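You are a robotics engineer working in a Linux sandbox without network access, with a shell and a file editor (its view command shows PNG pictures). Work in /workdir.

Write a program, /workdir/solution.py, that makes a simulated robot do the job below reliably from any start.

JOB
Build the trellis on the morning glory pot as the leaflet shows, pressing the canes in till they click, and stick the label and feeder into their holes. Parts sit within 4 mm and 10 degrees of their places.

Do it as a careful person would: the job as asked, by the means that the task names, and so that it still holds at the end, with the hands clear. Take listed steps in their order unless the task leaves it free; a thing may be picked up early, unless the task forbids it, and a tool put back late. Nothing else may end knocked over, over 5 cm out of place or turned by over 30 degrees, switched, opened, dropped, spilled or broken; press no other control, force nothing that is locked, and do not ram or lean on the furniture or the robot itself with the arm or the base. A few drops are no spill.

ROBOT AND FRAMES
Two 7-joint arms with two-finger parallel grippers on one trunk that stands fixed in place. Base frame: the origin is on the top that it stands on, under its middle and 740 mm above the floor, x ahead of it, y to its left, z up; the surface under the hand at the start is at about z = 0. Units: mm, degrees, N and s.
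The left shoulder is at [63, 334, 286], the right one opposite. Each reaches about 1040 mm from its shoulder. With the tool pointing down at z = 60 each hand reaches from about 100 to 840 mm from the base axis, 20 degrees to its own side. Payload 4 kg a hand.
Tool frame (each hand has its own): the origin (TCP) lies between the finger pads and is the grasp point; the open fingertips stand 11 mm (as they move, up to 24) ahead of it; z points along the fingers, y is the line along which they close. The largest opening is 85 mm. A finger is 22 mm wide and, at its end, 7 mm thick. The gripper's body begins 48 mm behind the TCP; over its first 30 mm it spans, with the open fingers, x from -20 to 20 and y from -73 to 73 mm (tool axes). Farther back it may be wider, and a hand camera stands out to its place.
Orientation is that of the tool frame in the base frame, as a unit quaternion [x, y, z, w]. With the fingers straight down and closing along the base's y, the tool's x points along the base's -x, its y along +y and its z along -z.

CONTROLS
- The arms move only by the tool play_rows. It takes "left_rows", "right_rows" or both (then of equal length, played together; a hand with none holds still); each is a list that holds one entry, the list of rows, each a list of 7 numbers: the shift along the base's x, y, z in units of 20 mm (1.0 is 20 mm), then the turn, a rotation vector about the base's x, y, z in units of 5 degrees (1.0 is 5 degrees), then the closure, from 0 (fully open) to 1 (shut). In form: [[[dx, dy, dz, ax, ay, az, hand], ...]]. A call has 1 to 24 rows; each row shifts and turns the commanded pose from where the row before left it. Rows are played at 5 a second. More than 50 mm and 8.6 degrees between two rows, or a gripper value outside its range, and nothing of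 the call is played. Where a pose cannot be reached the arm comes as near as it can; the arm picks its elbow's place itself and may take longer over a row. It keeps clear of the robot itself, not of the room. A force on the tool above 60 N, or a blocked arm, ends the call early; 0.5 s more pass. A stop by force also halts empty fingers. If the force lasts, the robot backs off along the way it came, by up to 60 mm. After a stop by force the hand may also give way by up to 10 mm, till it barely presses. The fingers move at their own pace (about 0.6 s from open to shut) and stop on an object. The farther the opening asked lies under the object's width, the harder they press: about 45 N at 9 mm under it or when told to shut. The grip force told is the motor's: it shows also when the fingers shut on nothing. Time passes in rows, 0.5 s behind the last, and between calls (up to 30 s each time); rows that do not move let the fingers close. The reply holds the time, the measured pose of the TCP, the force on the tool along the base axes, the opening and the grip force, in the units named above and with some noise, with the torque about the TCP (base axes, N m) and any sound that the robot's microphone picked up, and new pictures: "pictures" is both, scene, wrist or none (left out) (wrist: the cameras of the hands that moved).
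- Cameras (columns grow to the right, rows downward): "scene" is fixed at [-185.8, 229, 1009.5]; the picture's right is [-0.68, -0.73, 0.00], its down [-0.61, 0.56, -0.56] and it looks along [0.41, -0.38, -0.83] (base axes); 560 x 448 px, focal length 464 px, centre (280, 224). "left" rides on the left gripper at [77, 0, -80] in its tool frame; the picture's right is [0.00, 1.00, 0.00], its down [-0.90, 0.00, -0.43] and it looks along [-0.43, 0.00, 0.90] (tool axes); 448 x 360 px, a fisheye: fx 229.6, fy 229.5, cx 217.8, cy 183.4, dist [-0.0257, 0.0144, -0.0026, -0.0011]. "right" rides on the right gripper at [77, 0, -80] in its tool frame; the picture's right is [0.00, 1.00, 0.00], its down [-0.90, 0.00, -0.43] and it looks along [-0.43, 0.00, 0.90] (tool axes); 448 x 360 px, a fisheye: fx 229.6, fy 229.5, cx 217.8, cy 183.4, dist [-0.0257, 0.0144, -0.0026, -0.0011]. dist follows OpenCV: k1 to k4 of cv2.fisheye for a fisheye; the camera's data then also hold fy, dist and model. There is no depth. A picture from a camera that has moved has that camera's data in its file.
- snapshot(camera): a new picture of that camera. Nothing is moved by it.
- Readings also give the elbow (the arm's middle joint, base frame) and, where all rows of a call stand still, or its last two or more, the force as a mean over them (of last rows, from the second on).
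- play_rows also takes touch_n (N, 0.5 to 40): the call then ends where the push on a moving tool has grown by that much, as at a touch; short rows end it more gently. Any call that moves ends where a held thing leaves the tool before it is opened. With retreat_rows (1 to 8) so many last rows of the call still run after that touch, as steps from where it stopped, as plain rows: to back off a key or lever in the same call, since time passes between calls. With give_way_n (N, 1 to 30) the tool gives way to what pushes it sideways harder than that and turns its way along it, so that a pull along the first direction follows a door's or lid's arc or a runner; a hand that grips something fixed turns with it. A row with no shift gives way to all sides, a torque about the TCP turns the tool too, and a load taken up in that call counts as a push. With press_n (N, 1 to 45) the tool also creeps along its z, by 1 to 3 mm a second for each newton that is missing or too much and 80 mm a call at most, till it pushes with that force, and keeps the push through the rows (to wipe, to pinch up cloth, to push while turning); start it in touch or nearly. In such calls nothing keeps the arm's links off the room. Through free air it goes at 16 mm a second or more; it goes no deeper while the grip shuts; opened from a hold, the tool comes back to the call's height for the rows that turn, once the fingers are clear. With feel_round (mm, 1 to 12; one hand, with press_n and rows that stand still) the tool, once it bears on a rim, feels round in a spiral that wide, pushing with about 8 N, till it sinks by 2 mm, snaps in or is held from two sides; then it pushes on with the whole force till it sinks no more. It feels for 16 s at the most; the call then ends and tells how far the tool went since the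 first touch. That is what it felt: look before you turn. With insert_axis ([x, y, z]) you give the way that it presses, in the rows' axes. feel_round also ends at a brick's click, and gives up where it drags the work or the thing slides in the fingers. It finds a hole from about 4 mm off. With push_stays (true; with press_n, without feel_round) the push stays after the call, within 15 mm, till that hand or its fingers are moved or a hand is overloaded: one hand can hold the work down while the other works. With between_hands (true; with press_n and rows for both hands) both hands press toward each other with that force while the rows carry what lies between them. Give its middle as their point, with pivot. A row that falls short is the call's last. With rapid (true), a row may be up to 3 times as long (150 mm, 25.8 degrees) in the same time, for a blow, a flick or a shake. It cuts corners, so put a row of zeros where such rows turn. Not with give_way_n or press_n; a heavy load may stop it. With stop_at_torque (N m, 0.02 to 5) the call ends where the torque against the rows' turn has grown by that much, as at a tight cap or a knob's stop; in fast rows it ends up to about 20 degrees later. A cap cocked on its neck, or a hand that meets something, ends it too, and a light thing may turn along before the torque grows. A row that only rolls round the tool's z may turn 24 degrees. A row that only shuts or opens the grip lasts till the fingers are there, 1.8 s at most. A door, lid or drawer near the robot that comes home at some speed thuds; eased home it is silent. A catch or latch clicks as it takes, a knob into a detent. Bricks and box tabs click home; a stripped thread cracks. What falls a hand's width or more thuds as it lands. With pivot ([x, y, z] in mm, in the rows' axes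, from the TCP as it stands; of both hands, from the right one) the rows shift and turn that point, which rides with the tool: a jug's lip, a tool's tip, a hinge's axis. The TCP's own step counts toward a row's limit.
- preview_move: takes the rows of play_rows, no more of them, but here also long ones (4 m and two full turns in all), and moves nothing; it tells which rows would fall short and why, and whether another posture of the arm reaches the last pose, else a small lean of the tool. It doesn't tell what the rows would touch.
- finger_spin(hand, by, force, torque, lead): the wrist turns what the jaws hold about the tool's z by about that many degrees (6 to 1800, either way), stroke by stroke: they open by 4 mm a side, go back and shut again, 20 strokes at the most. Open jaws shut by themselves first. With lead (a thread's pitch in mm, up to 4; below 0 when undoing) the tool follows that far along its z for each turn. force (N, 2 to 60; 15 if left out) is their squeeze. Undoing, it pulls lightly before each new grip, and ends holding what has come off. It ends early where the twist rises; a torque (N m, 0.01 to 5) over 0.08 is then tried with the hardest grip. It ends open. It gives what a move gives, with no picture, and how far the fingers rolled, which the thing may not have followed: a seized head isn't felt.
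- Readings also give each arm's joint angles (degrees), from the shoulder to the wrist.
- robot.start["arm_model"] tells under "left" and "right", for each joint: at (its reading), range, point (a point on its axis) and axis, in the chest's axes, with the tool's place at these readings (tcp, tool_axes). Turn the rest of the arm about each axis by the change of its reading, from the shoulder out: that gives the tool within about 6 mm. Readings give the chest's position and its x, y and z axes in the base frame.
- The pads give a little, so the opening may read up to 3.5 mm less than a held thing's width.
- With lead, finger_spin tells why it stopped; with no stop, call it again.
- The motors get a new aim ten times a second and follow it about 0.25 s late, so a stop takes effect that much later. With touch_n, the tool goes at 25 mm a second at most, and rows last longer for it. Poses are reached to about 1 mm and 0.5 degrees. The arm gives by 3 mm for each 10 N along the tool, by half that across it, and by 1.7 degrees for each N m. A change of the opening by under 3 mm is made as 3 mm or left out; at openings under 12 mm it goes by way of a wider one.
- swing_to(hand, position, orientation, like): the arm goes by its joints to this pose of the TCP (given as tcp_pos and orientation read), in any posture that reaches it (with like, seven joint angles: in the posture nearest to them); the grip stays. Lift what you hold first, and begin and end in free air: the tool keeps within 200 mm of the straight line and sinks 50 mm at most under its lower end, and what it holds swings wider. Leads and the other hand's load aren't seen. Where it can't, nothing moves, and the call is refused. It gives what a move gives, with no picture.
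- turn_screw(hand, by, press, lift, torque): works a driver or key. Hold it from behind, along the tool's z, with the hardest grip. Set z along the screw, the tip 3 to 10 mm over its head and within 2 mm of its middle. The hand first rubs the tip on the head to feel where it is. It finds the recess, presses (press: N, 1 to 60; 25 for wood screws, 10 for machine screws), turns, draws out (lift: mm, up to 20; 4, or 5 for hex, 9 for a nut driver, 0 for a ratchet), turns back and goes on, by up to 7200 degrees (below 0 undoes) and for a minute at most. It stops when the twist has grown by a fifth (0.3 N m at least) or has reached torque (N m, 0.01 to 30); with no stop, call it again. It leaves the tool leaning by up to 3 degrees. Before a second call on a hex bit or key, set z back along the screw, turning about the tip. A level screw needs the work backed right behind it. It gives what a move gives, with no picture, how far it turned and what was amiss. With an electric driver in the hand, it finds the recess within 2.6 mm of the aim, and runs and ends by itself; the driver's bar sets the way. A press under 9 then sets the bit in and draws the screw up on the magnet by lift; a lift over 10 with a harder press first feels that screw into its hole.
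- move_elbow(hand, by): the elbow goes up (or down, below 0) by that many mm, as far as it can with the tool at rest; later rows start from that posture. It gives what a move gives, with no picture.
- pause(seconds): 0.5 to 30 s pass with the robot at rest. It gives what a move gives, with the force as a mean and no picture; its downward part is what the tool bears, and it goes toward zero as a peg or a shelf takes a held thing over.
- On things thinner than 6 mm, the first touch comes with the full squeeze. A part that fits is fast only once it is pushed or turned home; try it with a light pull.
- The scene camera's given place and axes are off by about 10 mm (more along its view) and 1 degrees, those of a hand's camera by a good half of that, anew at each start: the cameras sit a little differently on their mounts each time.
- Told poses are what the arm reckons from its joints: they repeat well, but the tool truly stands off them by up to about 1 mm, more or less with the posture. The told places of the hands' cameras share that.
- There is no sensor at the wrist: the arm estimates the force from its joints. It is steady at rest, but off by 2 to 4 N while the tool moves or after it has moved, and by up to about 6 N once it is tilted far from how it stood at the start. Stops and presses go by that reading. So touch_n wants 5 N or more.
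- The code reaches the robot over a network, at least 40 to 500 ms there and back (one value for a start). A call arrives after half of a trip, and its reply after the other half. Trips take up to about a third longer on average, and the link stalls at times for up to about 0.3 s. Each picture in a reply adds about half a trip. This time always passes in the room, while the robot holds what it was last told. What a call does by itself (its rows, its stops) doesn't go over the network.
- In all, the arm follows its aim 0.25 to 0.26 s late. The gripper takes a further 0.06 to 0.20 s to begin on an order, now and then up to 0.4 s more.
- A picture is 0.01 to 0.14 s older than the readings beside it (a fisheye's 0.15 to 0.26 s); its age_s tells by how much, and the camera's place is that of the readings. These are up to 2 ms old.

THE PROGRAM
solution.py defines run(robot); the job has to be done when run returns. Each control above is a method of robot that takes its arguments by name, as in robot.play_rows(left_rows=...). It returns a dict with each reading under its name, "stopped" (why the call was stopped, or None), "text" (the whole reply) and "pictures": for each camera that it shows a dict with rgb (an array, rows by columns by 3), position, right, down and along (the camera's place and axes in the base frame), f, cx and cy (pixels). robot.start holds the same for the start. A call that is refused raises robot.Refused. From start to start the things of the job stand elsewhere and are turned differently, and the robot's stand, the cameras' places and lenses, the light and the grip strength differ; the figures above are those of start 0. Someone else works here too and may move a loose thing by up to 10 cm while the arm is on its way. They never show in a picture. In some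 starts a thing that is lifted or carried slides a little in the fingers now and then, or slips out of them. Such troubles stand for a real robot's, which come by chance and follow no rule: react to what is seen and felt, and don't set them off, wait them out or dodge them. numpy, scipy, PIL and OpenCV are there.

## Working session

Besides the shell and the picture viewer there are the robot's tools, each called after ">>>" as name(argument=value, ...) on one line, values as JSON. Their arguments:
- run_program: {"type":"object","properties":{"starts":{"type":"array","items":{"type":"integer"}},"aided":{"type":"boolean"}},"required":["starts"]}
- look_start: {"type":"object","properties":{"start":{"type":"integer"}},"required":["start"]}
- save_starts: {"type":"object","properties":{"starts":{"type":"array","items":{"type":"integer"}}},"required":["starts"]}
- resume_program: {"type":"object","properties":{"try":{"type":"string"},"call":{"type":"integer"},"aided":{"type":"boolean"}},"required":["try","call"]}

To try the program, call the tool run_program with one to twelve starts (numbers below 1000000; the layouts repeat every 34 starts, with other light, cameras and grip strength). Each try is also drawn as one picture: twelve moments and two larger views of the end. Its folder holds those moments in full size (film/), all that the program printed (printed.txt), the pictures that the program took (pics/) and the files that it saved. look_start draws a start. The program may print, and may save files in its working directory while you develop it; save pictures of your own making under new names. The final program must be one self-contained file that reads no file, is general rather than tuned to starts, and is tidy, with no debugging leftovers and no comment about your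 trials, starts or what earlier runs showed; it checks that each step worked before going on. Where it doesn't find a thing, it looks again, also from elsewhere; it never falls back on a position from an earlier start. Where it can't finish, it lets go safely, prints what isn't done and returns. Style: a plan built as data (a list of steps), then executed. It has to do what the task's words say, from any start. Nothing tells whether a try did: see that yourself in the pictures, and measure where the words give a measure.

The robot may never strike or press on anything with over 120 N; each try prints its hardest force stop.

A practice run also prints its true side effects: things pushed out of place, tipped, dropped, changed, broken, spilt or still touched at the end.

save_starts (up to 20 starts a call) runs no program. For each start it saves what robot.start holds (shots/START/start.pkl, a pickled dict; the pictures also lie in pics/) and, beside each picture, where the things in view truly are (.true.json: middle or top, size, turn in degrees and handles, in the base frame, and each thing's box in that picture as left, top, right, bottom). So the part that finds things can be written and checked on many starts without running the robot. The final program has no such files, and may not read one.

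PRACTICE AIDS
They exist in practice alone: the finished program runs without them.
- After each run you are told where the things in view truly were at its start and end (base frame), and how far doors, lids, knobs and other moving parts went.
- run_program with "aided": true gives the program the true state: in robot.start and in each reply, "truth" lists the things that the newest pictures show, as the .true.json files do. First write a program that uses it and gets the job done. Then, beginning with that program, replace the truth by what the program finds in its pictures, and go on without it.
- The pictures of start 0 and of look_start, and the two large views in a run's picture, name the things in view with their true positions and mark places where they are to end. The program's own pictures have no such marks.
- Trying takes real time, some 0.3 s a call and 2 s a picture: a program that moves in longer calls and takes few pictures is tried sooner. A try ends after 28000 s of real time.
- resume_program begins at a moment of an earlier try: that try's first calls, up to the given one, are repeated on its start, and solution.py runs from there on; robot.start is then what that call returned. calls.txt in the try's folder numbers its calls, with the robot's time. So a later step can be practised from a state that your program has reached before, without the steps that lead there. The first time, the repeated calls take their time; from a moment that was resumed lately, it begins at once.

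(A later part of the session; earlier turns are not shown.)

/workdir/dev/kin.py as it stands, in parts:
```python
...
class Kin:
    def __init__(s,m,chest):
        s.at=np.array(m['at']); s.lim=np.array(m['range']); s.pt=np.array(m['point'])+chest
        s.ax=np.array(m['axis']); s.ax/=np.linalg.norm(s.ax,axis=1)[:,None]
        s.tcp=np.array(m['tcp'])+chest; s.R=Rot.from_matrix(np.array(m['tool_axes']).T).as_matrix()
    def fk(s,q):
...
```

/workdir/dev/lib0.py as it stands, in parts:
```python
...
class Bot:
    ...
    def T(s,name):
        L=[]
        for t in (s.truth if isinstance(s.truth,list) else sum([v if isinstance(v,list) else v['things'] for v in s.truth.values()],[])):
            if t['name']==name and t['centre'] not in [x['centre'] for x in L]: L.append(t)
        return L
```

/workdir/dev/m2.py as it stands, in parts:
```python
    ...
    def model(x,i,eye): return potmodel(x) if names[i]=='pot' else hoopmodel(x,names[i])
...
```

View /workdir/v/a.png

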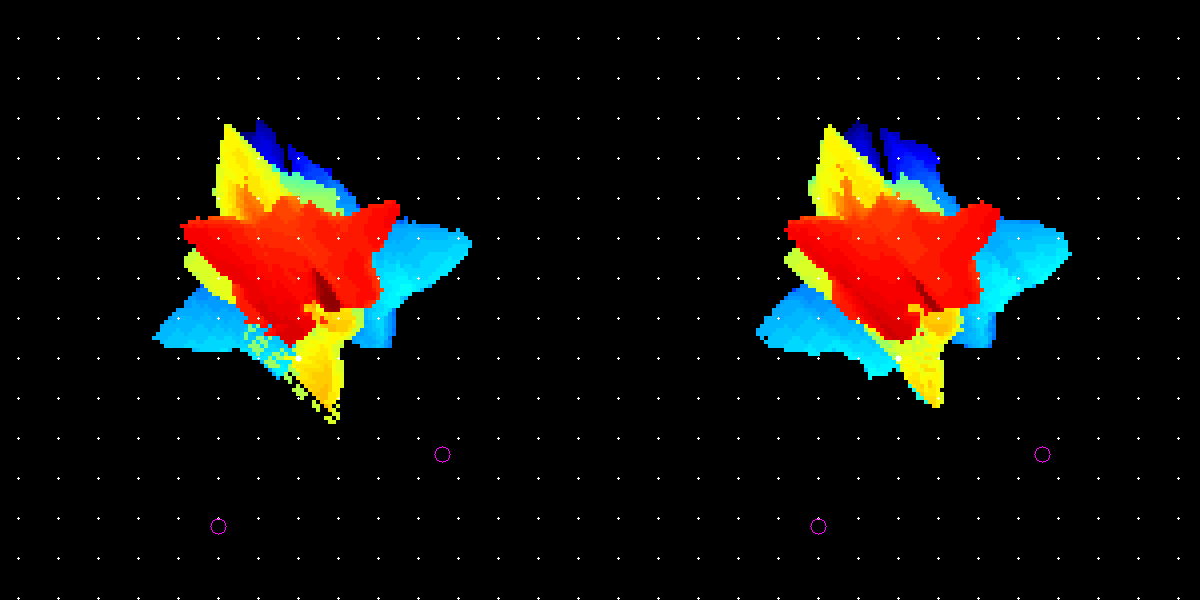

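```bash
mkdir -p /workdir/src; cd /workdir/src; cat > a_head.py <<'E'
"""Builds the morning glory trellis: label, feeder, four canes, yellow hoop, red hoop.

Poses are 4 x 4 matrices in the base frame; lengths are in mm, angles in degrees.
"""
import itertools
from dataclasses import dataclass
from typing import Callable

import cv2
import numpy as np
from scipy.sparse.csgraph import dijkstra
from scipy.spatial.transform import Rotation

X, Y, Z = np.eye(3)


class Trouble(Exception):
    """Something did not go as meant; the step may be tried again."""


# ---------------------------------------------------------------- geometry

def unit(v):
    return v / (np.linalg.norm(v, axis=-1, keepdims=True) + 1e-12)


def frame(place=(0, 0, 0), axes=np.eye(3)):
    pose = np.eye(4)
    pose[:3, :3], pose[:3, 3] = axes, place
    return pose


def shift(x=0.0, y=0.0, z=0.0):
    return frame((x, y, z))


def turn(axis, angle):
    return frame(axes=Rotation.from_rotvec(axis * angle, degrees=True).as_matrix())


def nudge(six):
    """The pose given by a shift and a rotation vector."""
    return frame(six[:3], cv2.Rodrigues(np.radians(six[3:6]))[0])


def inverse(pose):
    return frame(-pose[:3, 3] @ pose[:3, :3], pose[:3, :3].T)


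def carry(pose, points):
    return np.asarray(points, float) @ pose[:3, :3].T + pose[:3, 3]


def raised(pose, by):
    return shift(z=by) @ pose


def heading(v):
    return np.degrees(np.arctan2(v[1], v[0]))


def angle_between(a, b):
    return np.degrees(np.arccos(np.clip(unit(a) @ unit(b), -1, 1)))


def step_between(a, b):
    """Shift and rotation vector, in base axes, that lead from pose a to pose b."""
    spin = Rotation.from_matrix(b[:3, :3] @ a[:3, :3].T).as_rotvec(degrees=True)
    return np.r_[b[:3, 3] - a[:3, 3], spin]


def direction(azimuth, elevation):
    a, e = np.radians([azimuth, elevation])
    return np.array([np.cos(a) * np.cos(e), np.sin(a) * np.cos(e), np.sin(e)])


E
cat > b_arm.py <<'E'
# ---------------------------------------------------------------- arm model and path planning

JOINT_LIMIT = np.array([160, 115, 160, 138, 160, 110, 152.0])
LEAST_ELBOW_BEND = 14
JOINT_WEIGHT = np.array([1, 1, 0.7, 0.8, 0.4, 0.5, 0.25])
SWING_MARGIN = 25


def spin_about(axis, angles):
    """Rotation matrices about one axis, for an array of angles in radians."""
    k = np.cross(np.eye(3), axis)
    return (np.eye(3) + np.sin(angles)[:, None, None] * k
            + (1 - np.cos(angles))[:, None, None] * (k @ k))


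def zyz(matrices):
    """Both sets of z-y-z Euler angles of each rotation matrix."""
    m = matrices
    first = np.stack([np.arctan2(m[:, 1, 2], m[:, 0, 2]), np.arccos(np.clip(m[:, 2, 2], -1, 1)),
                      np.arctan2(m[:, 2, 1], -m[:, 2, 0])], 1)
    return first, first * [1, -1, 1] + [np.pi, 0, np.pi]


def gripper_balls(opening):
    """Balls (x, y, z, radius) that cover the hand, in the tool frame."""
    wide, ahead = opening / 85, 13 * np.sqrt(max(0, 1 - (opening / 85) ** 2))
    pad = opening / 2 + 4
    balls = [(0, 0, z, 45) for z in (-108, -145, -185, -225, -265)] + [(0, 0, -75, 27)]
    for side in (1, -1):
        balls += [(side * 5.5, s * pad, ahead + z, 6) for s in (1, -1) for z in (5, -6, -17)]
        balls += [(0, side * (pad + 9), ahead - 38, 17),
                  (0, side * (38 + 20 * wide), -47 - 17 * wide, 16),
                  (0, side * (50 + 8 * wide), -66 - 20 * wide, 16),
                  (72, side * 20, -108, 34)]
    return np.array(balls, float)


class Arm:
    """Kinematics of one arm, worked out for many postures at once."""

    def __init__(self, model, chest):
        self.points, self.axes = carry(chest, model["point"]), unit(np.array(model["axis"]) @ chest[:3, :3].T)
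        tool = Rotation.from_matrix(np.array(model["tool_axes"]).T).as_matrix()
        self.tool = chest @ frame(model["tcp"], tool)
        tools, points, axes = self.chain(-np.array([model["at"]]))
        self.tool, self.points, self.axes = tools[0], points[0], axes[0]
        up, across = self.axes[0] * np.sign(self.axes[0, 2]), self.axes[1]
        self.upright = np.column_stack([np.cross(across, up), across, up])
        self.signs = np.sign((self.axes * np.array([up, across] * 3 + [up])).sum(1))
        self.shoulder = self.points[0] + up * ((self.points[1] - self.points[0]) @ up)
        self.lengths = np.diff(np.vstack([self.points[[1, 3, 5]], self.tool[:3, 3]]) @ up)

    def chain(self, q):
        """Tool poses, joint points and joint axes."""
        axes, origin = np.tile(np.eye(3), (len(q), 1, 1)), np.zeros((len(q), 3))
        points, joint_axes = [], []
        for point, axis, angles in zip(self.points, self.axes, np.radians(q).T):
            points.append(axes @ point + origin)
            joint_axes.append(axes @ axis)
            axes = axes @ spin_about(axis, angles)
            origin = points[-1] - axes @ point
        tools = np.tile(np.eye(4), (len(q), 1, 1))
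        tools[:, :3, :3], tools[:, :3, 3] = axes, origin
        return tools @ self.tool, np.stack(points, 1), np.stack(joint_axes, 1)

    def follow(self, q, goals, rounds=2):
        """Least joint motion toward the goal poses, as the robot makes it; also what is left."""
        for _ in range(rounds + 1):
            tools, points, axes = self.chain(q)
            spin = 0.5 * np.cross(tools[:, :3, :3], goals[:, :3, :3], axis=1).sum(2)
            error = np.hstack([(goals[:, :3, 3] - tools[:, :3, 3]) / 1000, spin])
            jac = np.concatenate([np.cross(axes, tools[:, None, :3, 3] - points) / 1000, axes], 2)
            normal = jac.transpose(0, 2, 1) @ jac + 1e-5 * np.eye(6)
            q = q + np.degrees(jac @ np.linalg.solve(normal, error[..., None]))[..., 0]
        return q, np.linalg.norm(error, axis=1) * 1000

    def postures(self, goals, swivels):
        """Postures that reach the goals: goal number, elbow swivel and joint angles of each."""
        which = np.repeat(np.arange(len(goals)), len(swivels))
        swivel = np.tile(swivels, len(goals))
        upper, fore, hand = self.lengths
        reach = goals[which, :3, 3] - hand * goals[which, :3, 2] - self.shoulder
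        far, ahead = np.linalg.norm(reach, axis=1), unit(reach)
        along = np.clip((far ** 2 + upper ** 2 - fore ** 2) / (2 * far * upper), -1, 0.999)
        side = unit(np.cross(Z, ahead))
        s = np.radians(swivel)[:, None]
        out = np.cos(s) * np.cross(ahead, side) + np.sin(s) * side
        arm_z = along[:, None] * ahead + np.sqrt(1 - along ** 2)[:, None] * out
        arm_y = self.signs[3] * np.cross(out, ahead)
        arm = np.stack([np.cross(arm_y, arm_z), arm_y, arm_z], 2)
        bend = self.signs[3] * np.arccos(np.clip((far ** 2 - upper ** 2 - fore ** 2) / (2 * upper * fore), -1, 1))
        wrist = ((arm @ spin_about(Y, bend)).transpose(0, 2, 1) @ goals[which, :3, :3]
                 @ self.tool[:3, :3].T @ self.upright)
        q = np.vstack([np.column_stack([a, bend, b]) for a in zyz(self.upright.T @ arm) for b in zyz(wrist)])
        q = (np.degrees(q) * self.signs + 180) % 360 - 180
        which, swivel = np.tile(which, 4), np.tile(swivel, 4)
        keep = self.slack(q) > -8
        q, left = self.follow(q[keep], goals[which[keep]], 4)
        good = (left < 0.5) & (self.slack(q) > 0)
        return which[keep][good], swivel[keep][good], q[good]

    @staticmethod
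    def slack(q):
        """How many degrees the postures stay off the joint limits."""
        return np.minimum((JOINT_LIMIT - np.abs(q)).min(1), q[:, 3] - LEAST_ELBOW_BEND)

    def balls(self, q, hand_balls):
        """Centres and radii of balls that cover upper arm (5), elbow and forearm (9) and hand."""
        tools, points, axes = self.chain(q)
        shoulder, elbow, wrist = points[:, 1], points[:, 3], points[:, 5]
        links = ([shoulder + f * (elbow - shoulder) for f in (0.25, 0.4, 0.55, 0.7, 0.85)]
                 + [elbow + s * axes[:, 3] for s in (28, -28)]
                 + [elbow + f * (wrist - elbow) for f in (0.17, 0.33, 0.5, 0.67, 0.83)]
                 + [wrist + s * axes[:, 5] for s in (24, -24)])
        hand = hand_balls[:, :3] @ tools[:, :3, :3].transpose(0, 2, 1) + tools[:, None, :3, 3]
        radii = np.r_[[54] * 5, [50] * 2, [48] * 5, [44] * 2, hand_balls[:, 3]]
        return np.concatenate([np.stack(links, 1), hand], 1), radii


def block(pose, top, half=(0, 0), radius=0):
    """An obstacle that stands on the table: an upright box with rounded corners."""
    return (pose[0, 3], pose[1, 3], np.radians(heading(pose[:2, 0])), *half, radius, top)


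def ball_gap(a, a_radii, b, b_radii):
    squares = (a ** 2).sum(-1)[..., None] + (b ** 2).sum(-1)[..., None, :] - 2 * a @ np.swapaxes(b, -1, -2)
    return (np.sqrt(np.maximum(squares, 0)) - a_radii[:, None] - b_radii).min((-1, -2))


@dataclass
class Space:
    """What one arm has to keep clear of."""
    arm: Arm
    hand_balls: np.ndarray
    blocks: list
    walls: tuple
    other_arm: tuple = None

    def gaps(self, centres):
        """Distance of points from the blocks, the walls and the table."""
        x, y, z = np.moveaxis(centres, -1, 0)
        gap = np.minimum(np.minimum(self.walls[0] - x, y - self.walls[1]), z)
        for bx, by, yaw, half_x, half_y, radius, top in self.blocks:
            c, s = np.cos(yaw), np.sin(yaw)
            u = np.maximum(np.abs(c * (x - bx) + s * (y - by)) - half_x, 0)
            v = np.maximum(np.abs(c * (y - by) - s * (x - bx)) - half_y, 0)
            beside, above = np.hypot(u, v) - radius, z - top
            outside = np.hypot(np.maximum(beside, 0), np.maximum(above, 0))
            gap = np.minimum(gap, outside + np.minimum(np.maximum(beside, above), 0))
        return gap

    def clearance(self, q):
        """Least distance of each posture from anything: (arm links, hand)."""
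        centres, radii = self.arm.balls(q, self.hand_balls)
        gaps = self.gaps(centres) - radii
        column = self.arm.shoulder - np.outer([0, 70, 140, 210], Z)
        links = np.minimum(gaps[:, :14].min(1), ball_gap(centres[:, 9:], radii[9:], column, np.full(4, 60)))
        links = np.minimum(links, ball_gap(centres[:, 14:], radii[14:], centres[:, :9], radii[:9]) + 15)
        if self.other_arm is not None:
            links = np.minimum(links, ball_gap(centres, radii, *self.other_arm))
        return links, gaps[:, 14:].min(1)

    def rank(self, options, now, least=0.0):
        """Rates ways of making straight moves through poses. Options are (cost, poses).

        Returns (cost, option number, first posture) of all that work, the best first.
        """
        paths = np.array([poses for _, poses in options])
        swivels = np.arange(-75, 76, 15.0)
        which, swivel, first = self.arm.postures(paths[:, 0], swivels)
        if len(paths) == 1 and np.abs(step_between(self.arm.chain(now[None])[0][0], paths[0, 0])).max() < 3:
            which, swivel, first = np.r_[which, 0], np.r_[swivel, 0], np.vstack([first, now])
        cost = (np.array([c for c, _ in options])[which] + 0.004 * swivel ** 2
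                + 0.08 * np.linalg.norm((first - now) * JOINT_WEIGHT, axis=1))
        stages = [paths[:, 0]]
        for a, b in zip(paths.transpose(1, 0, 2, 3), paths.transpose(1, 0, 2, 3)[1:]):
            count = int(np.linalg.norm(b[:, :3, 3] - a[:, :3, 3], axis=1).max() // 25) + 1
            stages += [a + (b - a) * k / count for k in range(1, count + 1)]
        q, worst = first, np.zeros(len(first))
        for goals in stages:
            if not len(q):
                return []
            moved, left = self.arm.follow(q, goals[which])
            (links, hand), slack = self.clearance(moved), self.arm.slack(moved)
            worst = np.maximum(worst, 0.6 * np.maximum(60 - links, 0) + 1.5 * np.maximum(12 - hand, 0)
                               + 0.8 * np.maximum(18 - slack, 0) + np.maximum(20 - np.abs(moved[:, 5]), 0))
            keep = ((left < 1) & (links > least + 12) & (hand > least) & (slack > 0)
                    & (np.abs(moved - q).max(1) < 15))
            which, cost, worst, first, q = which[keep], cost[keep], worst[keep], first[keep], moved[keep]
        return [(cost[i] + worst[i], which[i], first[i]) for i in np.argsort(cost + worst)]

    def route(self, start, goal):
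        """Postures between which the joints can turn evenly without touching anything, or None."""
        def gap(q):
            return np.minimum(*self.clearance(q))

        ends = np.array([start, goal])
        end_gaps = np.minimum(gap(ends) - 2, SWING_MARGIN)

        def free(a, b):
            q = np.linspace(a, b, int(np.abs((b - a) * JOINT_WEIGHT).sum() / 1.5) + 2)
            off = np.abs((q[:, None] - ends) * JOINT_WEIGHT).sum(2)
            return (gap(q) >= np.minimum((end_gaps + 0.5 * off).min(1), SWING_MARGIN)).all()

        if free(start, goal):
            return [goal]
        random = np.random.default_rng(0)
        nodes, q = [ends], ends
        for _ in range(8):
            q = self.arm.follow(q, shift(z=35) @ self.arm.chain(q)[0])[0]
            nodes.append(q)
        nodes = np.vstack(nodes)
        between = random.uniform(size=(700, 1))
        nodes = np.vstack([nodes, between * nodes[random.integers(9, size=700) * 2]
                           + (1 - between) * nodes[random.integers(9, size=700) * 2 + 1]
                           + random.normal(size=(700, 7)) * random.uniform(3, 35, (700, 1))])
        keep = (self.arm.slack(nodes) > 0) & (gap(nodes) > SWING_MARGIN + 5)
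        keep[:18] = (self.arm.slack(nodes[:18]) > -5) & (gap(nodes[:18]) > end_gaps.min())
        keep[:2] = True
        nodes = nodes[keep][:220]
        length = np.linalg.norm((nodes[:, None] - nodes) * JOINT_WEIGHT, axis=2) ** 1.15 + 15
        checked = set()
        for _ in range(2500):
            before = dijkstra(length, indices=1, return_predecessors=True)[1]
            if before[0] < 0:
                break
            path = [0]
            while path[-1] != 1:
                path.append(before[path[-1]])
            for a, b in zip(path, path[1:]):
                if (a, b) not in checked and not free(nodes[a], nodes[b]):
                    length[a, b] = length[b, a] = 0
                    break
                checked.add((a, b))
            else:
                return list(nodes[path[1:]])
        return None


E
cd ../dev; cat > t_arm.py <<'E'
import pickle,time
exec(open('../src/a_head.py').read()+open('../src/b_arm.py').read())
np.set_printoptions(precision=1,suppress=True,linewidth=200)
d=pickle.load(open('../shots/5/start.pkl','rb'))
chest=frame(d['chest position'],np.array(d['chest axes']).T)
for h in('left','right'):
    A=Arm(d['arm_model'][h],chest); print(A.lengths,A.signs,A.shoulder)
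    q=np.array(d[h+'_joint angles']); T=A.chain(q[None])[0]; print(T[0,:3,3],d[h+'_tcp_pos'])
    w,s,Q=A.postures(T,np.arange(-60,61,30.)); print(np.c_[s,Q])
    sp=Space(A,gripper_balls(85),[block(shift(405,90),211,radius=105)],(750,-470))
    t=time.time(); r=sp.rank([(0,[shift(300,y,300)@turn(Z,a)@turn(Y,180),shift(300,y,30)@turn(Z,a)@turn(Y,180)]) for y in(-100,330) for a in range(0,360,15)],q); print(len(r),r[:2],time.time()-t)
    t=time.time(); print(sp.route(q,r[0][2]),time.time()-t)
E
python3 t_arm.py
```

```text
[420.8 314.4 309.5] [-1.  1.  1.  1.  1.  1.  1.] [ 60.  329.8 285.8]
[413.3 352.2 351.9] [413.9, 352.8, 352.1]
[[ -60.    58.3   36.9  109.4   93.7  -35.    98.4 -130.3]
 [  60.   -59.2   39.3 -102.9   90.6   38.6   97.6  138.8]
 [ -60.    58.3   36.9  109.4   93.7  145.   -98.4   49.6]
 [  30.   -62.1   22.1  -82.4   90.6 -158.   -86.5  -21. ]
 [  60.   -59.2   39.2 -103.    90.7 -141.5  -97.6  -41.3]
 [ -60.  -127.2  -37.2  -74.5   90.7  -36.2   98.7 -130. ]
 [ -30.  -125.8  -20.3  -96.    90.6  -20.3   87.2 -149.7]
 [  60.   115.7  -39.2   73.2   93.7   37.7   97.6  138.9]
 [ -60.  -127.2  -37.2  -74.6   90.6  143.8  -98.7   49.9]
 [ -30.  -125.7  -20.3  -96.1   90.6  159.7  -87.3   30.2]
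 [  30.   109.3  -19.9   92.5   93.8 -160.   -85.5  -18.2]
 [  60.   115.7  -39.2   73.1   93.7 -142.4  -97.6  -41.2]]
622 [(np.float64(7.460855771620261), np.int64(1), array([ 77.6,  26.8,  27.9,  75.1, -12.3,  81. , 114.6])), (np.float64(7.496288797243839), np.int64(2), array([ 77.6,  26.8,  27.9,  75.1, -12.3,  81. ,  99.6]))] 0.2060999870300293
[array([ 77.6,  26.8,  27.9,  75.1, -12.3,  81. , 114.6])] 0.0015032291412353516
[420.8 314.4 309.5] [ 1.  1. -1.  1. -1.  1. -1.] [  59.8 -330.2  285.8]
[375.8 -21.1 338.2] [376.0, -20.6, 337.7]
[[ -60.     2.5   43.5  -89.6   77.4   44.2   98.8   96.4]
 [ -30.     8.5   28.1  -59.4   77.6   24.    87.4  114.1]
 [   0.    44.3   18.     0.    79.     0.    83.   135.7]
 [ -60.     2.5   43.5  -89.6   77.5 -135.8  -98.8  -83.7]
 [ -30.     8.6   28.1  -59.4   77.7 -156.   -87.4  -66. ]
 [  30.    83.1   24.8   60.9   80.4  158.5  -87.1  -23.6]
 [  60.    91.2   40.6   93.3   80.6  138.9  -99.2   -4.9]
 [  30.  -101.4  -26.7 -120.    77.7  157.1  -88.3  -20.8]
 [  60.   -93.7  -41.5  -89.    77.4  137.8 -100.    -4.1]]
387 [(np.float64(9.422547180937997), np.int64(0), array([ 43.7,   4.5,   0.1, 103.2,  -0. ,  72.3, 136.5])), (np.float64(9.441834690235185), np.int64(23), array([ 43.7,   4.5,   0.1, 103.2,  -0. ,  72.3, 121.5]))] 0.07952451705932617
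[array([ 43.7,   4.5,   0.1, 103.2,  -0. ,  72.3, 136.5])] 0.0009543895721435547
```

```bash
cd /workdir/dev; cat > m6.py <<'E'
from geo import *
np.set_printoptions(precision=2,suppress=True,linewidth=200)
from scipy.spatial.transform import Rotation as Rot
rows=[]
for s in range(34):
    d=pickle.load(open(f'../shots/{s}/start.pkl','rb')); T=json.load(open(f'../shots/{s}/truth.json'))
    for c in('left','right'):
        pic=d['pictures'][c]; im=pic['rgb']; hsv=cv2.cvtColor(im,cv2.COLOR_RGB2HSV_FULL).astype('f4')
        h=hsv[...,0]*360/256; m=(h>18)&(h<46)&(hsv[...,1]>70)&(hsv[...,1]<160)&(hsv[...,2]>60)
        w=np.median(im[m],0); f=im*(np.array([170,135,95])/w)
        def med(k): return np.median(f[k],0) if k.sum()>30 else np.full(3,np.nan)
        R,G,B=f.transpose(2,0,1)
        Rt=Rot.from_quat(d[c+'_orientation']).as_matrix()
        rows.append(np.r_[w,m.mean(),(pic['position']-d[c+'_tcp_pos'])@Rt,pic['f'],pic['cx'],pic['cy'],med((B>1.5*R)&(B>110)),med((R>1.9*G)&(R>90)),med((B<.5*G)&(R>G)&(G>.68*R)&(R>120)),med((G>1.4*R)&(B>R)&(G>1.2*B)),med((G>1.25*R)&(B<.8*R))])
rows=np.array(rows)
for n,f in(('min',np.nanmin),('med',np.nanmedian),('max',np.nanmax)): print(n,f(rows,0))
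E
python3 m6.py
cd ../src; cat > c_vision.py <<'E'
# ---------------------------------------------------------------- the parts

SOCKET_RING, RIM_TOP, SOIL_TOP = 94.0, 115.0, 100.5
LABEL_HOLE, FEEDER_HOLE = (-42.0, 20.0, SOIL_TOP), (-24.0, -36.0, SOIL_TOP)
CANE_LENGTH, CANE_RADIUS, CANE_SHOULDER, CANE_COLLAR, TIP_RADIUS = 275.0, 5.5, 257.0, 136.0, 3.2
LABEL_STAKE, LABEL_LENGTH, FEEDER_SPIKE, FEEDER_LENGTH, FEEDER_RADIUS = 54.0, 89.0, 40.0, 112.0, 11.0
HOOP_HEIGHT, EYE_RADIUS = 12.0, {"yellow": 6.0, "red": 3.3}
CORNERS = (45, 135, 225, 315)


def corner(angle, height):
    """Where a socket, a cane or a hoop's eye lies, from the pot's or hoop's middle."""
    return SOCKET_RING * direction(angle, 0) + height * Z


# An outline is a list of (colour channel, samples). A sample is a point on an edge, the edge's
# direction there, and the direction toward the side where the channel is brighter.

def arc(centre, radius, count, bright_side, start=0, end=360):
    out = direction(start + (end - start) * (np.arange(count) + 0.5) / count, np.zeros(count)).T
    return np.stack([centre + radius * out, np.cross(Z, out), bright_side * out], 1)


def line(a, b, count, bright_side):
    points = a + (b - a) * (np.arange(count)[:, None] + 0.5) / count
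    return np.stack([points, np.tile(unit(b - a), (count, 1)), np.tile(bright_side, (count, 1))], 1)


def rectangle(centre, half_x, half_y, bright_side):
    return np.vstack([line(centre + s * u - 0.7 * v, centre + s * u + 0.7 * v, 4, bright_side * s * unit(u))
                      for u, v in ((half_x * X, half_y * Y), (half_y * Y, half_x * X)) for s in (1, -1)])


def rod_sides(low, high, radius, count, eye):
    toward, lean = unit(eye * [1, 1, 0]), min(radius / np.hypot(*eye[:2]), 0.9)
    sides = [s * np.sqrt(1 - lean ** 2) * np.cross(Z, toward) + lean * toward for s in (1, -1)]
    return np.vstack([line(radius * s + low * Z, radius * s + high * Z, count, -s) for s in sides])


def rod_end(height, outward, radius, rounding, eye):
    """The silhouette of a rod's rounded end."""
    centre = (height - outward * rounding) * Z
    sight = unit(eye - centre)
    middle = heading(sight) + (180 if sight[2] * outward > 0 else 0)
    edge = arc(centre, radius - rounding, 7, 1, middle - 25, middle + 25)
    normal = unit(np.cross(edge[:, 1], sight))
    normal *= np.sign(normal @ (outward * Z + 0.5 * direction(middle, 0)))[:, None]
    return np.stack([edge[:, 0] + rounding * normal, edge[:, 1], -normal], 1)


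def pot_outline(_eye):
    blue = [arc(RIM_TOP * Z, 77.5, 40, 1)]
    for a in CORNERS:
        blue += [arc(RIM_TOP * Z, 84.7, 8, -1, a + 15, a + 75), arc(corner(a, RIM_TOP), 5.5, 14, 1),
                 arc(corner(a, RIM_TOP), 10.5, 12, -1, a - 120, a + 120)]
    white = [rectangle(LABEL_HOLE, 2, 6.5, 1), rectangle(LABEL_HOLE, 5.5, 10, -1),
             rectangle(FEEDER_HOLE, 4.2, 4.2, 1), rectangle(FEEDER_HOLE, 7.8, 7.8, -1)]
    return [("blue", np.vstack(blue)), ("white", np.vstack(white))]


def hoop_outline(colour):
    edges = []
    for a in CORNERS:
        eye = corner(a, HOOP_HEIGHT)
        edges += [arc(HOOP_HEIGHT * Z, r, 8, side, a + 12, a + 78) for r, side in ((91.2, 1), (96.7, -1))]
        edges += [arc(eye, EYE_RADIUS[colour], 14, 1)] + [arc(eye, 10.6, 6, -1, b - 55, b + 55) for b in (a, a + 180)]
    return lambda _eye: [(colour, np.vstack(edges))]


def cane_outline(eye):
    return [("green", np.vstack([rod_sides(3, 30, CANE_RADIUS, 8, eye), rod_sides(30, 128, CANE_RADIUS, 14, eye),
                                 rod_sides(140, CANE_SHOULDER - 4, CANE_RADIUS, 18, eye),
                                 rod_sides(CANE_SHOULDER + 3, CANE_LENGTH - 2, TIP_RADIUS, 5, eye),
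                                 rod_end(0, -1, CANE_RADIUS, 1.5, eye), rod_end(CANE_LENGTH, 1, TIP_RADIUS, 1.5, eye)]))]


def feeder_outline(eye):
    body = [rod_sides(FEEDER_SPIKE + 6, FEEDER_LENGTH - 6, FEEDER_RADIUS, 14, eye),
            rod_end(FEEDER_LENGTH, 1, FEEDER_RADIUS, 5, eye), rod_end(FEEDER_SPIKE, -1, FEEDER_RADIUS, 5, eye)]
    return [("green", np.vstack(body)), ("white", np.vstack([rod_sides(2, 28, 4, 8, eye), rod_end(0, -1, 4, 1, eye)]))]


def label_outline(eye):
    runs = [((-22, LABEL_LENGTH), (22, LABEL_LENGTH), Z, 12), ((-4, 0), (4, 0), -Z, 4)]
    for s in (1, -1):
        runs += [((25 * s, LABEL_STAKE + 2), (25 * s, LABEL_LENGTH - 2), s * Y, 10),
                 ((9 * s, LABEL_STAKE), (23 * s, LABEL_STAKE), -Z, 5), ((6 * s, 2), (6 * s, LABEL_STAKE - 3), s * Y, 12)]
    edges = []
    for a, b, out, count in runs:
        a, b = np.r_[0.0, a], np.r_[0.0, b]
        face = -1.5 * np.sign(eye[0] * ((eye - a) @ out)) * X
        edges.append(line(a + face, b + face, count, -out))
    return [("white", np.vstack(edges))]


OUTLINES = {"pot": pot_outline, "yellow": hoop_outline("yellow"), "red": hoop_outline("red"),
            "cane": cane_outline, "feeder": feeder_outline, "label": label_outline}


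# ---------------------------------------------------------------- pictures

WOOD = np.float32([170, 135, 95])
CHANNELS = {"blue": lambda r, g, b: b - 0.5 * r,
            "green": lambda r, g, b: 1.5 * (g - 0.6 * r - 0.4 * b),
            "yellow": lambda r, g, b: 0.5 * (r + g) - 0.7 * b,
            "red": lambda r, g, b: r - g,
            "white": lambda r, g, b: 2 * np.minimum(np.minimum(r, g), b) - np.maximum(np.maximum(r, g), b)}


class Camera:
    """A hand camera: how it sits on its mount, and its colour balance."""

    def __init__(self):
        self.mount, self.gain, self.calibrated = np.eye(4), np.ones(3, np.float32), False

    def balance(self, rgb):
        """The picture with the table's wood brought to a standard colour."""
        hue, saturation, value = cv2.split(cv2.cvtColor(rgb, cv2.COLOR_RGB2HSV))
        wood = (hue > 9) & (hue < 23) & (saturation > 70) & (saturation < 160) & (value > 60)
        if wood.mean() > 0.12:
            self.gain = WOOD / np.median(rgb[wood], 0).astype(np.float32)
        return rgb * self.gain


class View:
    """One picture of a fisheye hand camera."""

    def __init__(self, picture, camera):
        self.lens, self.camera, self.rgb = picture, camera, camera.balance(picture["rgb"])
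        axes = np.column_stack([picture["right"], picture["down"], picture["along"]])
        self.told = frame(picture["position"], Rotation.from_matrix(axes).as_matrix())
        self.layers = {}

    @property
    def pose(self):
        return self.told @ self.camera.mount

    def project(self, points):
        lens, p = self.lens, carry(inverse(self.pose), points)
        across = np.hypot(p[..., 0], p[..., 1]) + 1e-9
        angle = np.minimum(np.arctan2(across, p[..., 2]), 1.4)
        scale = angle * np.polyval(np.r_[lens["dist"][::-1], 1], angle ** 2) / across
        return p[..., :2] * scale[..., None] * [lens["f"], lens["fy"]] + [lens["cx"], lens["cy"]]

    def shows(self, pixels):
        height, width = self.rgb.shape[:2]
        u, v = pixels[..., 0], pixels[..., 1]
        return ((u > 4) & (u < width - 5) & (v > 4) & (v < height - 5)
                & (np.hypot(u - self.lens["cx"], v - self.lens["cy"]) < self.lens["f"]))

    def sample(self, name, pixels):
        if name not in self.layers:
            self.layers[name] = cv2.GaussianBlur(CHANNELS[name](*cv2.split(self.rgb)), (0, 0), 0.6)
        return cv2.remap(self.layers[name], pixels.astype(np.float32), None, cv2.INTER_CUBIC,
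                         borderMode=cv2.BORDER_REPLICATE)


# ---------------------------------------------------------------- fitting outlines to pictures

@dataclass
class Guess:
    """A thing's pose, and how far it may be off along and about its own axes."""
    kind: str
    pose: np.ndarray
    doubt: tuple
    hidden_below: float = -np.inf
    support: float = 0.0
    spread: np.ndarray = None


def edges_in_view(view, guess):
    """For each channel: the outline's points in the thing's frame, their pixels and normals."""
    found = []
    for channel, edge in OUTLINES[guess.kind](carry(inverse(guess.pose), view.pose[:3, 3])):
        edge = edge[carry(guess.pose, edge[:, 0])[:, 2] > guess.hidden_below]
        pixels, along, toward = (view.project(carry(guess.pose, edge[:, 0] + 0.1 * d))
                                 for d in (0, edge[:, 1], edge[:, 2]))
        normals = unit(along - pixels)[:, ::-1] * [1, -1]
        normals *= np.sign(((toward - pixels) * normals).sum(1))[:, None]
        seen = view.shows(pixels)
        if seen.any():
            found.append((channel, edge[seen, 0], pixels[seen], normals[seen]))
    return found


def best_shift(view, edges, reach):
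    """The shift in the picture that lays an outline on the strongest edges."""
    shifts = np.mgrid[-reach:reach + 1, -reach:reach + 1].reshape(2, -1).T
    score = -0.3 * np.hypot(*shifts.T)
    for channel, _, pixels, normals in edges:
        bright, dark = (view.sample(channel, (pixels + s * normals)[:, None] + shifts) for s in (1, -1))
        score += np.clip(bright - dark, -25, 25).sum(0)
    return shifts[np.argmax(score)]


def find_edges(view, channel, pixels, normals, reach):
    """How far along its normal each edge really lies, and how clear it is (0 to 1)."""
    steps = np.arange(-reach - 1, reach + 1.01, 0.25)
    profile = view.sample(channel, pixels[:, None] + steps[:, None] * normals[:, None])
    rise, steps = profile[:, 6:] - profile[:, :-6], steps[3:-3]
    peak = np.argmax(rise, 1)
    inner = np.clip(peak, 1, len(steps) - 2)
    a, b, c = (rise[np.arange(len(rise)), inner + k] for k in (-1, 0, 1))
    offset = steps[inner] + 0.25 * np.clip(0.5 * (a - c) / np.minimum(a - 2 * b + c, -1e-6), -1, 1)
    return offset, (peak == inner) * np.clip((b - 6) / 12, 0, 1)


def fit(views, guesses, search=8, calibrate=False, view_doubt=0.4):
    """Moves the guesses, and with calibrate the camera's mount, until outlines and pictures agree."""
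    count = 6 * len(guesses)
    doubt = np.r_[np.concatenate([g.doubt for g in guesses]), np.full(3 * len(views), view_doubt),
                  np.array([6, 6, 8, 1, 1, 1]) * calibrate]
    prior, total = 1 / np.maximum(doubt, 1e-4) ** 2, np.zeros(len(doubt))
    for stage, reach in enumerate((3, 4, 3, 2, 1.5, 1.5)):
        rows, misses, weights, owners = [np.zeros((0, len(doubt)))], [[]], [[]], [[]]
        for (i, view), (j, guess) in itertools.product(enumerate(views), enumerate(guesses)):
            own = slice(count + 3 * i, count + 3 * i + 3)
            pose = frame(total[own]) @ guess.pose
            edges = edges_in_view(view, Guess(guess.kind, pose, (), guess.hidden_below))
            start = best_shift(view, edges, search) if stage == 0 else np.zeros(2)
            for channel, points, pixels, normals in edges:
                offset, weight = find_edges(view, channel, pixels + start, normals, reach)
                world = carry(pose, points)
                slope = np.stack([((view.project(world + 0.05 * d) - pixels) * normals).sum(1) * 20
                                  for d in (X, Y, Z)], 1)
                row = np.zeros((len(points), len(doubt)))
                row[:, own] = slope
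                for place, where, sign in ((slice(6 * j, 6 * j + 6), pose, 1), (slice(-6, None), view.pose, -1)):
                    local = slope @ where[:3, :3]
                    row[:, place] = sign * np.hstack([local, np.radians(np.cross(carry(inverse(where), world), local))])
                rows.append(row)
                misses.append(offset + normals @ start)
                weights.append(weight)
                owners.append(np.full(len(points), j))
        rows, misses, weights, owners = np.vstack(rows), *map(np.concatenate, (misses, weights, owners))
        step = np.zeros(len(doubt))
        for scale in (20, 8, 4, 2, 1, 1) if stage == 0 else (1.5, 1, 0.6, 0.5):
            weight = 2 * weights / (1 + ((misses - rows @ step) / scale) ** 2)
            normal = (rows.T * weight) @ rows + np.diag(prior)
            step = np.linalg.solve(normal, (rows.T * weight) @ misses - prior * total)
        total += step
        for j, guess in enumerate(guesses):
            guess.pose = guess.pose @ nudge(step[6 * j:6 * j + 6])
        if calibrate:
            views[0].camera.mount = views[0].camera.mount @ nudge(step[-6:])
    agree = (weights > 0.3) & (np.abs(misses - rows @ step) < 1.1)
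    spread = np.sqrt(np.diag(np.linalg.inv(normal)))
    for j, guess in enumerate(guesses):
        guess.support = agree[owners == j].sum() / max((owners == j).sum(), 20)
        guess.spread = spread[6 * j:6 * j + 6]
    return guesses


E
cat > e_hand.py <<'E'
# ---------------------------------------------------------------- driving one hand

FULL_OPENING = 85.0


class Hand:
    """One arm with its gripper and camera."""

    def __init__(self, robot, name, readings):
        self.robot, self.name, self.readings, self.camera = robot, name, readings, Camera()
        chest = frame(readings["chest position"], np.array(readings["chest axes"]).T)
        self.arm = Arm(readings["arm_model"][name], chest)
        self.aim, self.closure = self.pose, float(np.clip(1 - self.width / FULL_OPENING, 0, 1))
        self.load, self.grasp = None, None

    @property
    def pose(self):
        axes = Rotation.from_quat(self.readings[self.name + "_orientation"]).as_matrix()
        return frame(self.readings[self.name + "_tcp_pos"], axes)

    @property
    def joints(self):
        return np.array(self.readings[self.name + "_joint angles"], float)

    @property
    def width(self):
        return self.readings[self.name + "_grip_width"]

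    @property
    def force(self):
        return np.array(self.readings[self.name + "_contact_force"], float)

    def call(self, control, **arguments):
        try:
            reply = getattr(self.robot, control)(**arguments)
        except self.robot.Refused as refusal:
            raise Trouble(f"{control} was refused: {refusal}") from refusal
        self.readings.update({key: value for key, value in reply.items() if key != "pictures"})
        return reply

    def play(self, steps, **feel):
        """Plays steps (mm and degrees). Only calls that feel their way may be stopped."""
        rows = [[*map(float, step / [20, 20, 20, 5, 5, 5]), self.closure] for step in steps]
        reply = self.call("play_rows", **{self.name + "_rows": [rows]}, **feel)
        for step in steps:
            self.aim = frame(self.aim[:3, 3] + step[:3], nudge(step)[:3, :3] @ self.aim[:3, :3])
        if reply["stopped"] or "press_n" in feel:
            self.aim = self.pose
        if reply["stopped"] and not feel:
            raise Trouble(f"the {self.name} hand was stopped: {reply['stopped']}")
        return reply

    def line(self, goal, pace=25.0, **feel):
        """Moves straight to a pose, by about pace mm a row."""
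        way = step_between(self.aim, goal)
        count = int(max(np.linalg.norm(way[:3]) / pace, np.linalg.norm(way[3:]) / 5)) + 1
        for done in range(0, count, 24):
            reply = self.play([way / count] * min(24, count - done), **feel)
            if reply["stopped"]:
                break
        return reply

    def swing(self, postures):
        """Turns the joints through the postures, in stages short enough to stay on that path."""
        start = self.joints
        for goal in postures:
            count = int((np.abs(goal - start) * JOINT_WEIGHT).max() // 30) + 1
            for q in np.linspace(start, goal, count + 1)[1:]:
                pose = self.arm.chain(q[None])[0][0]
                reply = self.call("swing_to", hand=self.name, position=pose[:3, 3].tolist(), like=q.tolist(),
                                  orientation=Rotation.from_matrix(pose[:3, :3]).as_quat().tolist())
                self.aim = self.pose if reply["stopped"] else pose
                if reply["stopped"]:
                    raise Trouble(f"the {self.name} arm was stopped: {reply['stopped']}")
            start = goal

    def open_to(self, width):
        self.closure = float(np.clip(1 - width / FULL_OPENING, 0, 1))
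        return self.play([np.zeros(6)])

    def rest(self, seconds=0.5):
        return self.call("pause", seconds=seconds)

    def look(self):
        self.rest()
        return View(self.call("snapshot", camera=self.name)["pictures"][self.name], self.camera)


E
```

```text
min [117.    99.    71.     0.27  75.2   -1.8  -81.3  229.6  217.8  183.4   71.42  92.47 121.53 100.97  46.73  30.69 130.77  94.41  31.11   0.     2.16   1.01  48.42  66.49  34.55]
med [165.   138.   101.5    0.44  77.14   0.15 -80.   229.6  217.8  183.4   86.1  114.23 152.   128.23  53.9   37.91 190.25 149.08  61.09   1.1    3.48   2.09  83.98 122.    53.07]
max [209.   172.   125.     0.62  78.44   1.7  -78.6  229.6  217.8  183.4   97.8  131.42 174.76 184.71  79.35  57.   215.33 170.58  76.73  71.82 123.75  73.79 103.59 146.68  70.17]
```

```bash
cd /workdir; ls -la src dev | head -50; wc -l src/*; cd dev; cat > t_fit.py <<'E'
import pickle,time,json
exec(''.join(open('../src/'+f).read() for f in('a_head.py','b_arm.py','c_vision.py')))
np.set_printoptions(precision=2,suppress=True,linewidth=200)
def lying(c,yaw):
    return shift(*c)@turn(Z,yaw)@frame(axes=np.column_stack([Z,-X,-Y]))@shift(z=-137.5)
for st in(20,5):
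    L=pickle.load(open(f'../runs/005_start{st}/log.pkl','rb')); T=json.load(open(f'../shots/{st}/truth.json'))
    t=lambda n:[a for a in T if a['name']==n]
    C={'left':Camera(),'right':Camera()}; V=[View(l[2],C[l[1]]) for l in L]
    for h,idx in(('right',(1,3,6,8)),('left',(24,25,26,27))):
        t0=time.time(); g=Guess('pot',shift(408,86)@turn(Z,2),(20,20,.3,0,0,10))
        fit([V[i] for i in idx],[g],14,True); print(h,C[h].mount[:3,3],step_between(np.eye(4),C[h].mount)[3:],g.pose[:3,3],g.support,g.spread,time.time()-t0)
    for i in(20,21,22):
        G=[Guess('cane',lying(a['centre'],t('green cane')[1]['yaw']),(.5,10,10,3,.2,0)) for a in t('green cane')]
        fit([V[i]],G); print([(carry(g.pose,[0,0,137.5]),round(heading(g.pose[:3,2])+90,2),round(g.support,2)) for g in G])
    print([a['centre'] for a in t('green cane')])
    for idx in((14,15),(14,16),(15,16),(14,15,16)):
        a=t('plant label')[0]; b=t('plant feeder')[0]
        G=[Guess('label',shift(*a['centre'][:2],6)@turn(Z,a['yaw']+90),(10,10,2,2,2,10),38),Guess('feeder',shift(*b['centre'][:2],6),(10,10,2,4,4,0),38)]
        fit([V[i] for i in idx],G); print(idx,[(g.pose[:3,3],step_between(np.eye(4),g.pose)[3:],round(g.support,2),g.spread) for g in G],a['centre'],b['centre'])
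E
python3 t_fit.py
```

```text
dev:
total 72
drwxr-xr-x 2 agent agent 4096 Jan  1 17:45 .
drwxr-xr-x 9 agent agent 4096 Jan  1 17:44 ..
-rw-r--r-- 1 agent agent 1749 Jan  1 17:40 cal005.pkl
-rw-r--r-- 1 agent agent 1334 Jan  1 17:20 e1.py
-rw-r--r-- 1 agent agent 2311 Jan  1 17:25 e2.py
-rw-r--r-- 1 agent agent 5565 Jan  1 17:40 fitlib.py
-rw-r--r-- 1 agent agent 1421 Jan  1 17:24 geo.py
-rw-r--r-- 1 agent agent 2024 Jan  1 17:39 kin.py
-rw-r--r-- 1 agent agent 2975 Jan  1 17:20 lib0.py
-rw-r--r-- 1 agent agent  364 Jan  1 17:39 m1.py
-rw-r--r-- 1 agent agent 2505 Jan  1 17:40 m2.py
-rw-r--r-- 1 agent agent 1329 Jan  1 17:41 m3.py
-rw-r--r-- 1 agent agent 1362 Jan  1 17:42 m4.py
-rw-r--r-- 1 agent agent  553 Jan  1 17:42 m5.py
-rw-r--r-- 1 agent agent 1077 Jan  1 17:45 m6.py
-rw-r--r-- 1 agent agent  909 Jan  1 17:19 summ.py
-rw-r--r-- 1 agent agent  855 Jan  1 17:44 t_arm.py

src:
total 48
drwxr-xr-x 2 agent agent  4096 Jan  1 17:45 .
drwxr-xr-x 9 agent agent  4096 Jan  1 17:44 ..
-rw-r--r-- 1 agent agent  1878 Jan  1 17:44 a_head.py
-rw-r--r-- 1 agent agent 12377 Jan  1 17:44 b_arm.py
-rw-r--r-- 1 agent agent 12537 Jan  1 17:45 c_vision.py
-rw-r--r-- 1 agent agent  3721 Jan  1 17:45 e_hand.py
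   76 src/a_head.py
  239 src/b_arm.py
  253 src/c_vision.py
   88 src/e_hand.py
  656 total
right [1.38 5.91 0.68] [ 0.24 -0.42 -0.34] [404.74  89.23   0.1 ] 0.9572916666666667 [0.23 0.24 0.28 0.   0.   0.18] 0.06415033340454102
left [4.76 0.06 0.29] [-0.04 -0.17  0.89] [405.15  91.    -0.12] 0.940625 [0.37 0.34 0.28 0.   0.   0.21] 0.05923271179199219
[(array([225.87, 319.64,  16.5 ]), np.float64(18.1), np.float64(0.99)), (array([266.19, 332.81,  16.29]), np.float64(18.14), np.float64(1.0)), (array([308.42, 346.47,  16.36]), np.float64(18.11), np.float64(0.98)), (array([350.51, 360.55,  16.48]), np.float64(18.16), np.float64(0.98))]
[(array([225.18, 319.74,  16.7 ]), np.float64(18.05), np.float64(0.98)), (array([265.39, 333.2 ,  16.67]), np.float64(17.98), np.float64(0.99)), (array([308.  , 346.01,  16.09]), np.float64(18.07), np.float64(0.98)), (array([350.05, 359.98,  16.25]), np.float64(18.08), np.float64(1.0))]
[(array([224.68, 318.63,  15.92]), np.float64(17.97), np.float64(0.97)), (array([265.28, 332.03,  16.35]), np.float64(18.02), np.float64(0.96)), (array([307.44, 346.22,  16.67]), np.float64(18.03), np.float64(0.99)), (array([349.64, 360.07,  16.74]), np.float64(18.14), np.float64(1.0))]
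[[226.0, 318.0, 17.0], [266.0, 331.0, 17.0], [307.0, 345.0, 17.0], [349.0, 359.0, 17.0]]
(14, 15) [(array([566.54,  17.18,   6.44]), array([ 1.19, -2.57, 26.04]), np.float64(0.97), array([0.73, 0.51, 0.5 , 0.36, 0.58, 0.66])), (array([587.97, -39.7 ,   6.87]), array([1.5, 0.9, 0. ]), np.float64(1.0), array([0.76, 0.5 , 0.46, 0.32, 0.7 , 0.  ]))] [564.0, 16.0, 51.0] [590.0, -40.0, 62.0]
(14, 16) [(array([564.28,  15.56,   6.38]), array([ 0.32, -0.85, 25.63]), np.float64(0.95), array([0.64, 0.44, 0.5 , 0.32, 0.43, 0.52])), (array([587.53, -39.23,   6.66]), array([1.69, 1.53, 0.  ]), np.float64(1.0), array([0.61, 0.52, 0.5 , 0.31, 0.43, 0.  ]))] [564.0, 16.0, 51.0] [590.0, -40.0, 62.0]
(15, 16) [(array([563.93,  15.77,   6.07]), array([ 0.64, -0.57, 25.71]), np.float64(0.96), array([0.62, 0.5 , 0.5 , 0.36, 0.41, 0.48])), (array([587.66, -39.11,   6.49]), array([1.78, 1.52, 0.  ]), np.float64(1.0), array([0.58, 0.53, 0.48, 0.32, 0.4 , 0.  ]))] [564.0, 16.0, 51.0] [590.0, -40.0, 62.0]
(14, 15, 16) [(array([564.74,  16.04,   6.39]), array([ 0.64, -1.21, 25.52]), np.float64(0.96), array([0.58, 0.39, 0.39, 0.28, 0.41, 0.47])), (array([587.52, -39.45,   6.61]), array([1.56, 1.58, 0.  ]), np.float64(1.0), array([0.51, 0.42, 0.37, 0.25, 0.37, 0.  ]))] [564.0, 16.0, 51.0] [590.0, -40.0, 62.0]
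right [-4.16  6.73 -8.94] [-0.39 -0.25  0.49] [404.9   88.44   0.16] 0.946875 [0.23 0.24 0.28 0.   0.   0.22] 0.05516862869262695
left [ 2.63 -0.8  -5.38] [ 0.37  0.55 -0.  ] [405.57  91.3   -0.07] 0.9354166666666667 [0.54 0.48 0.28 0.   0.   0.22] 0.05502462387084961
[(array([233.42, 323.89,  16.14]), np.float64(7.54), np.float64(1.0)), (array([275.34, 329.78,  16.61]), np.float64(7.49), np.float64(1.0)), (array([319.27, 335.51,  16.44]), np.float64(7.57), np.float64(0.99)), (array([363.38, 341.19,  16.38]), np.float64(7.64), np.float64(1.0))]
[(array([233.45, 324.97,  16.74]), np.float64(7.49), np.float64(0.99)), (array([275.45, 329.79,  16.39]), np.float64(7.44), np.float64(1.0)), (array([319.34, 335.78,  16.32]), np.float64(7.52), np.float64(1.0)), (array([363.26, 341.52,  16.49]), np.float64(7.52), np.float64(1.0))]
[(array([232.95, 324.34,  16.11]), np.float64(7.44), np.float64(0.97)), (array([275.07, 330.85,  16.64]), np.float64(7.43), np.float64(0.98)), (array([319.15, 335.93,  16.69]), np.float64(7.48), np.float64(0.99)), (array([363.11, 342.  ,  16.71]), np.float64(7.63), np.float64(0.99))]
[[233.0, 323.0, 17.0], [275.0, 328.0, 17.0], [319.0, 334.0, 17.0], [362.0, 340.0, 17.0]]
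(14, 15) [(array([528.51, -93.07,   7.11]), array([ -0.5 ,  -0.42, -19.07]), np.float64(0.9), array([0.64, 0.96, 0.55, 0.63, 0.44, 0.36])), (array([ 509.83, -151.44,    6.97]), array([ 1.08, -0.68,  0.  ]), np.float64(1.0), array([0.6 , 0.54, 0.45, 0.36, 0.46, 0.  ]))] [529.0, -92.0, 51.0] [510.0, -151.0, 62.0]
(14, 16) [(array([528.37, -93.29,   7.17]), array([ -0.65,  -0.4 , -19.46]), np.float64(0.91), array([0.67, 0.95, 0.62, 0.61, 0.44, 0.38])), (array([ 510.01, -151.44,    7.02]), array([ 1.12, -0.87, -0.  ]), np.float64(1.0), array([0.59, 0.5 , 0.53, 0.31, 0.45, 0.  ]))] [529.0, -92.0, 51.0] [510.0, -151.0, 62.0]
(15, 16) [(array([528.67, -92.27,   5.54]), array([ -2.69,   0.43, -18.87]), np.float64(0.84), array([0.63, 2.2 , 1.2 , 1.02, 0.41, 0.34])), (array([ 509.65, -151.61,    7.36]), array([ 1.1 , -0.97, -0.  ]), np.float64(1.0), array([0.54, 0.53, 0.67, 0.44, 0.44, 0.  ]))] [529.0, -92.0, 51.0] [510.0, -151.0, 62.0]
(14, 15, 16) [(array([528.14, -93.74,   7.25]), array([ -1.18,  -0.33, -19.17]), np.float64(0.9), array([0.51, 0.9 , 0.51, 0.6 , 0.34, 0.29])), (array([ 509.77, -151.4 ,    7.06]), array([ 1.15, -0.78,  0.  ]), np.float64(1.0), array([0.47, 0.43, 0.42, 0.29, 0.35, 0.  ]))] [529.0, -92.0, 51.0] [510.0, -151.0, 62.0]
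```

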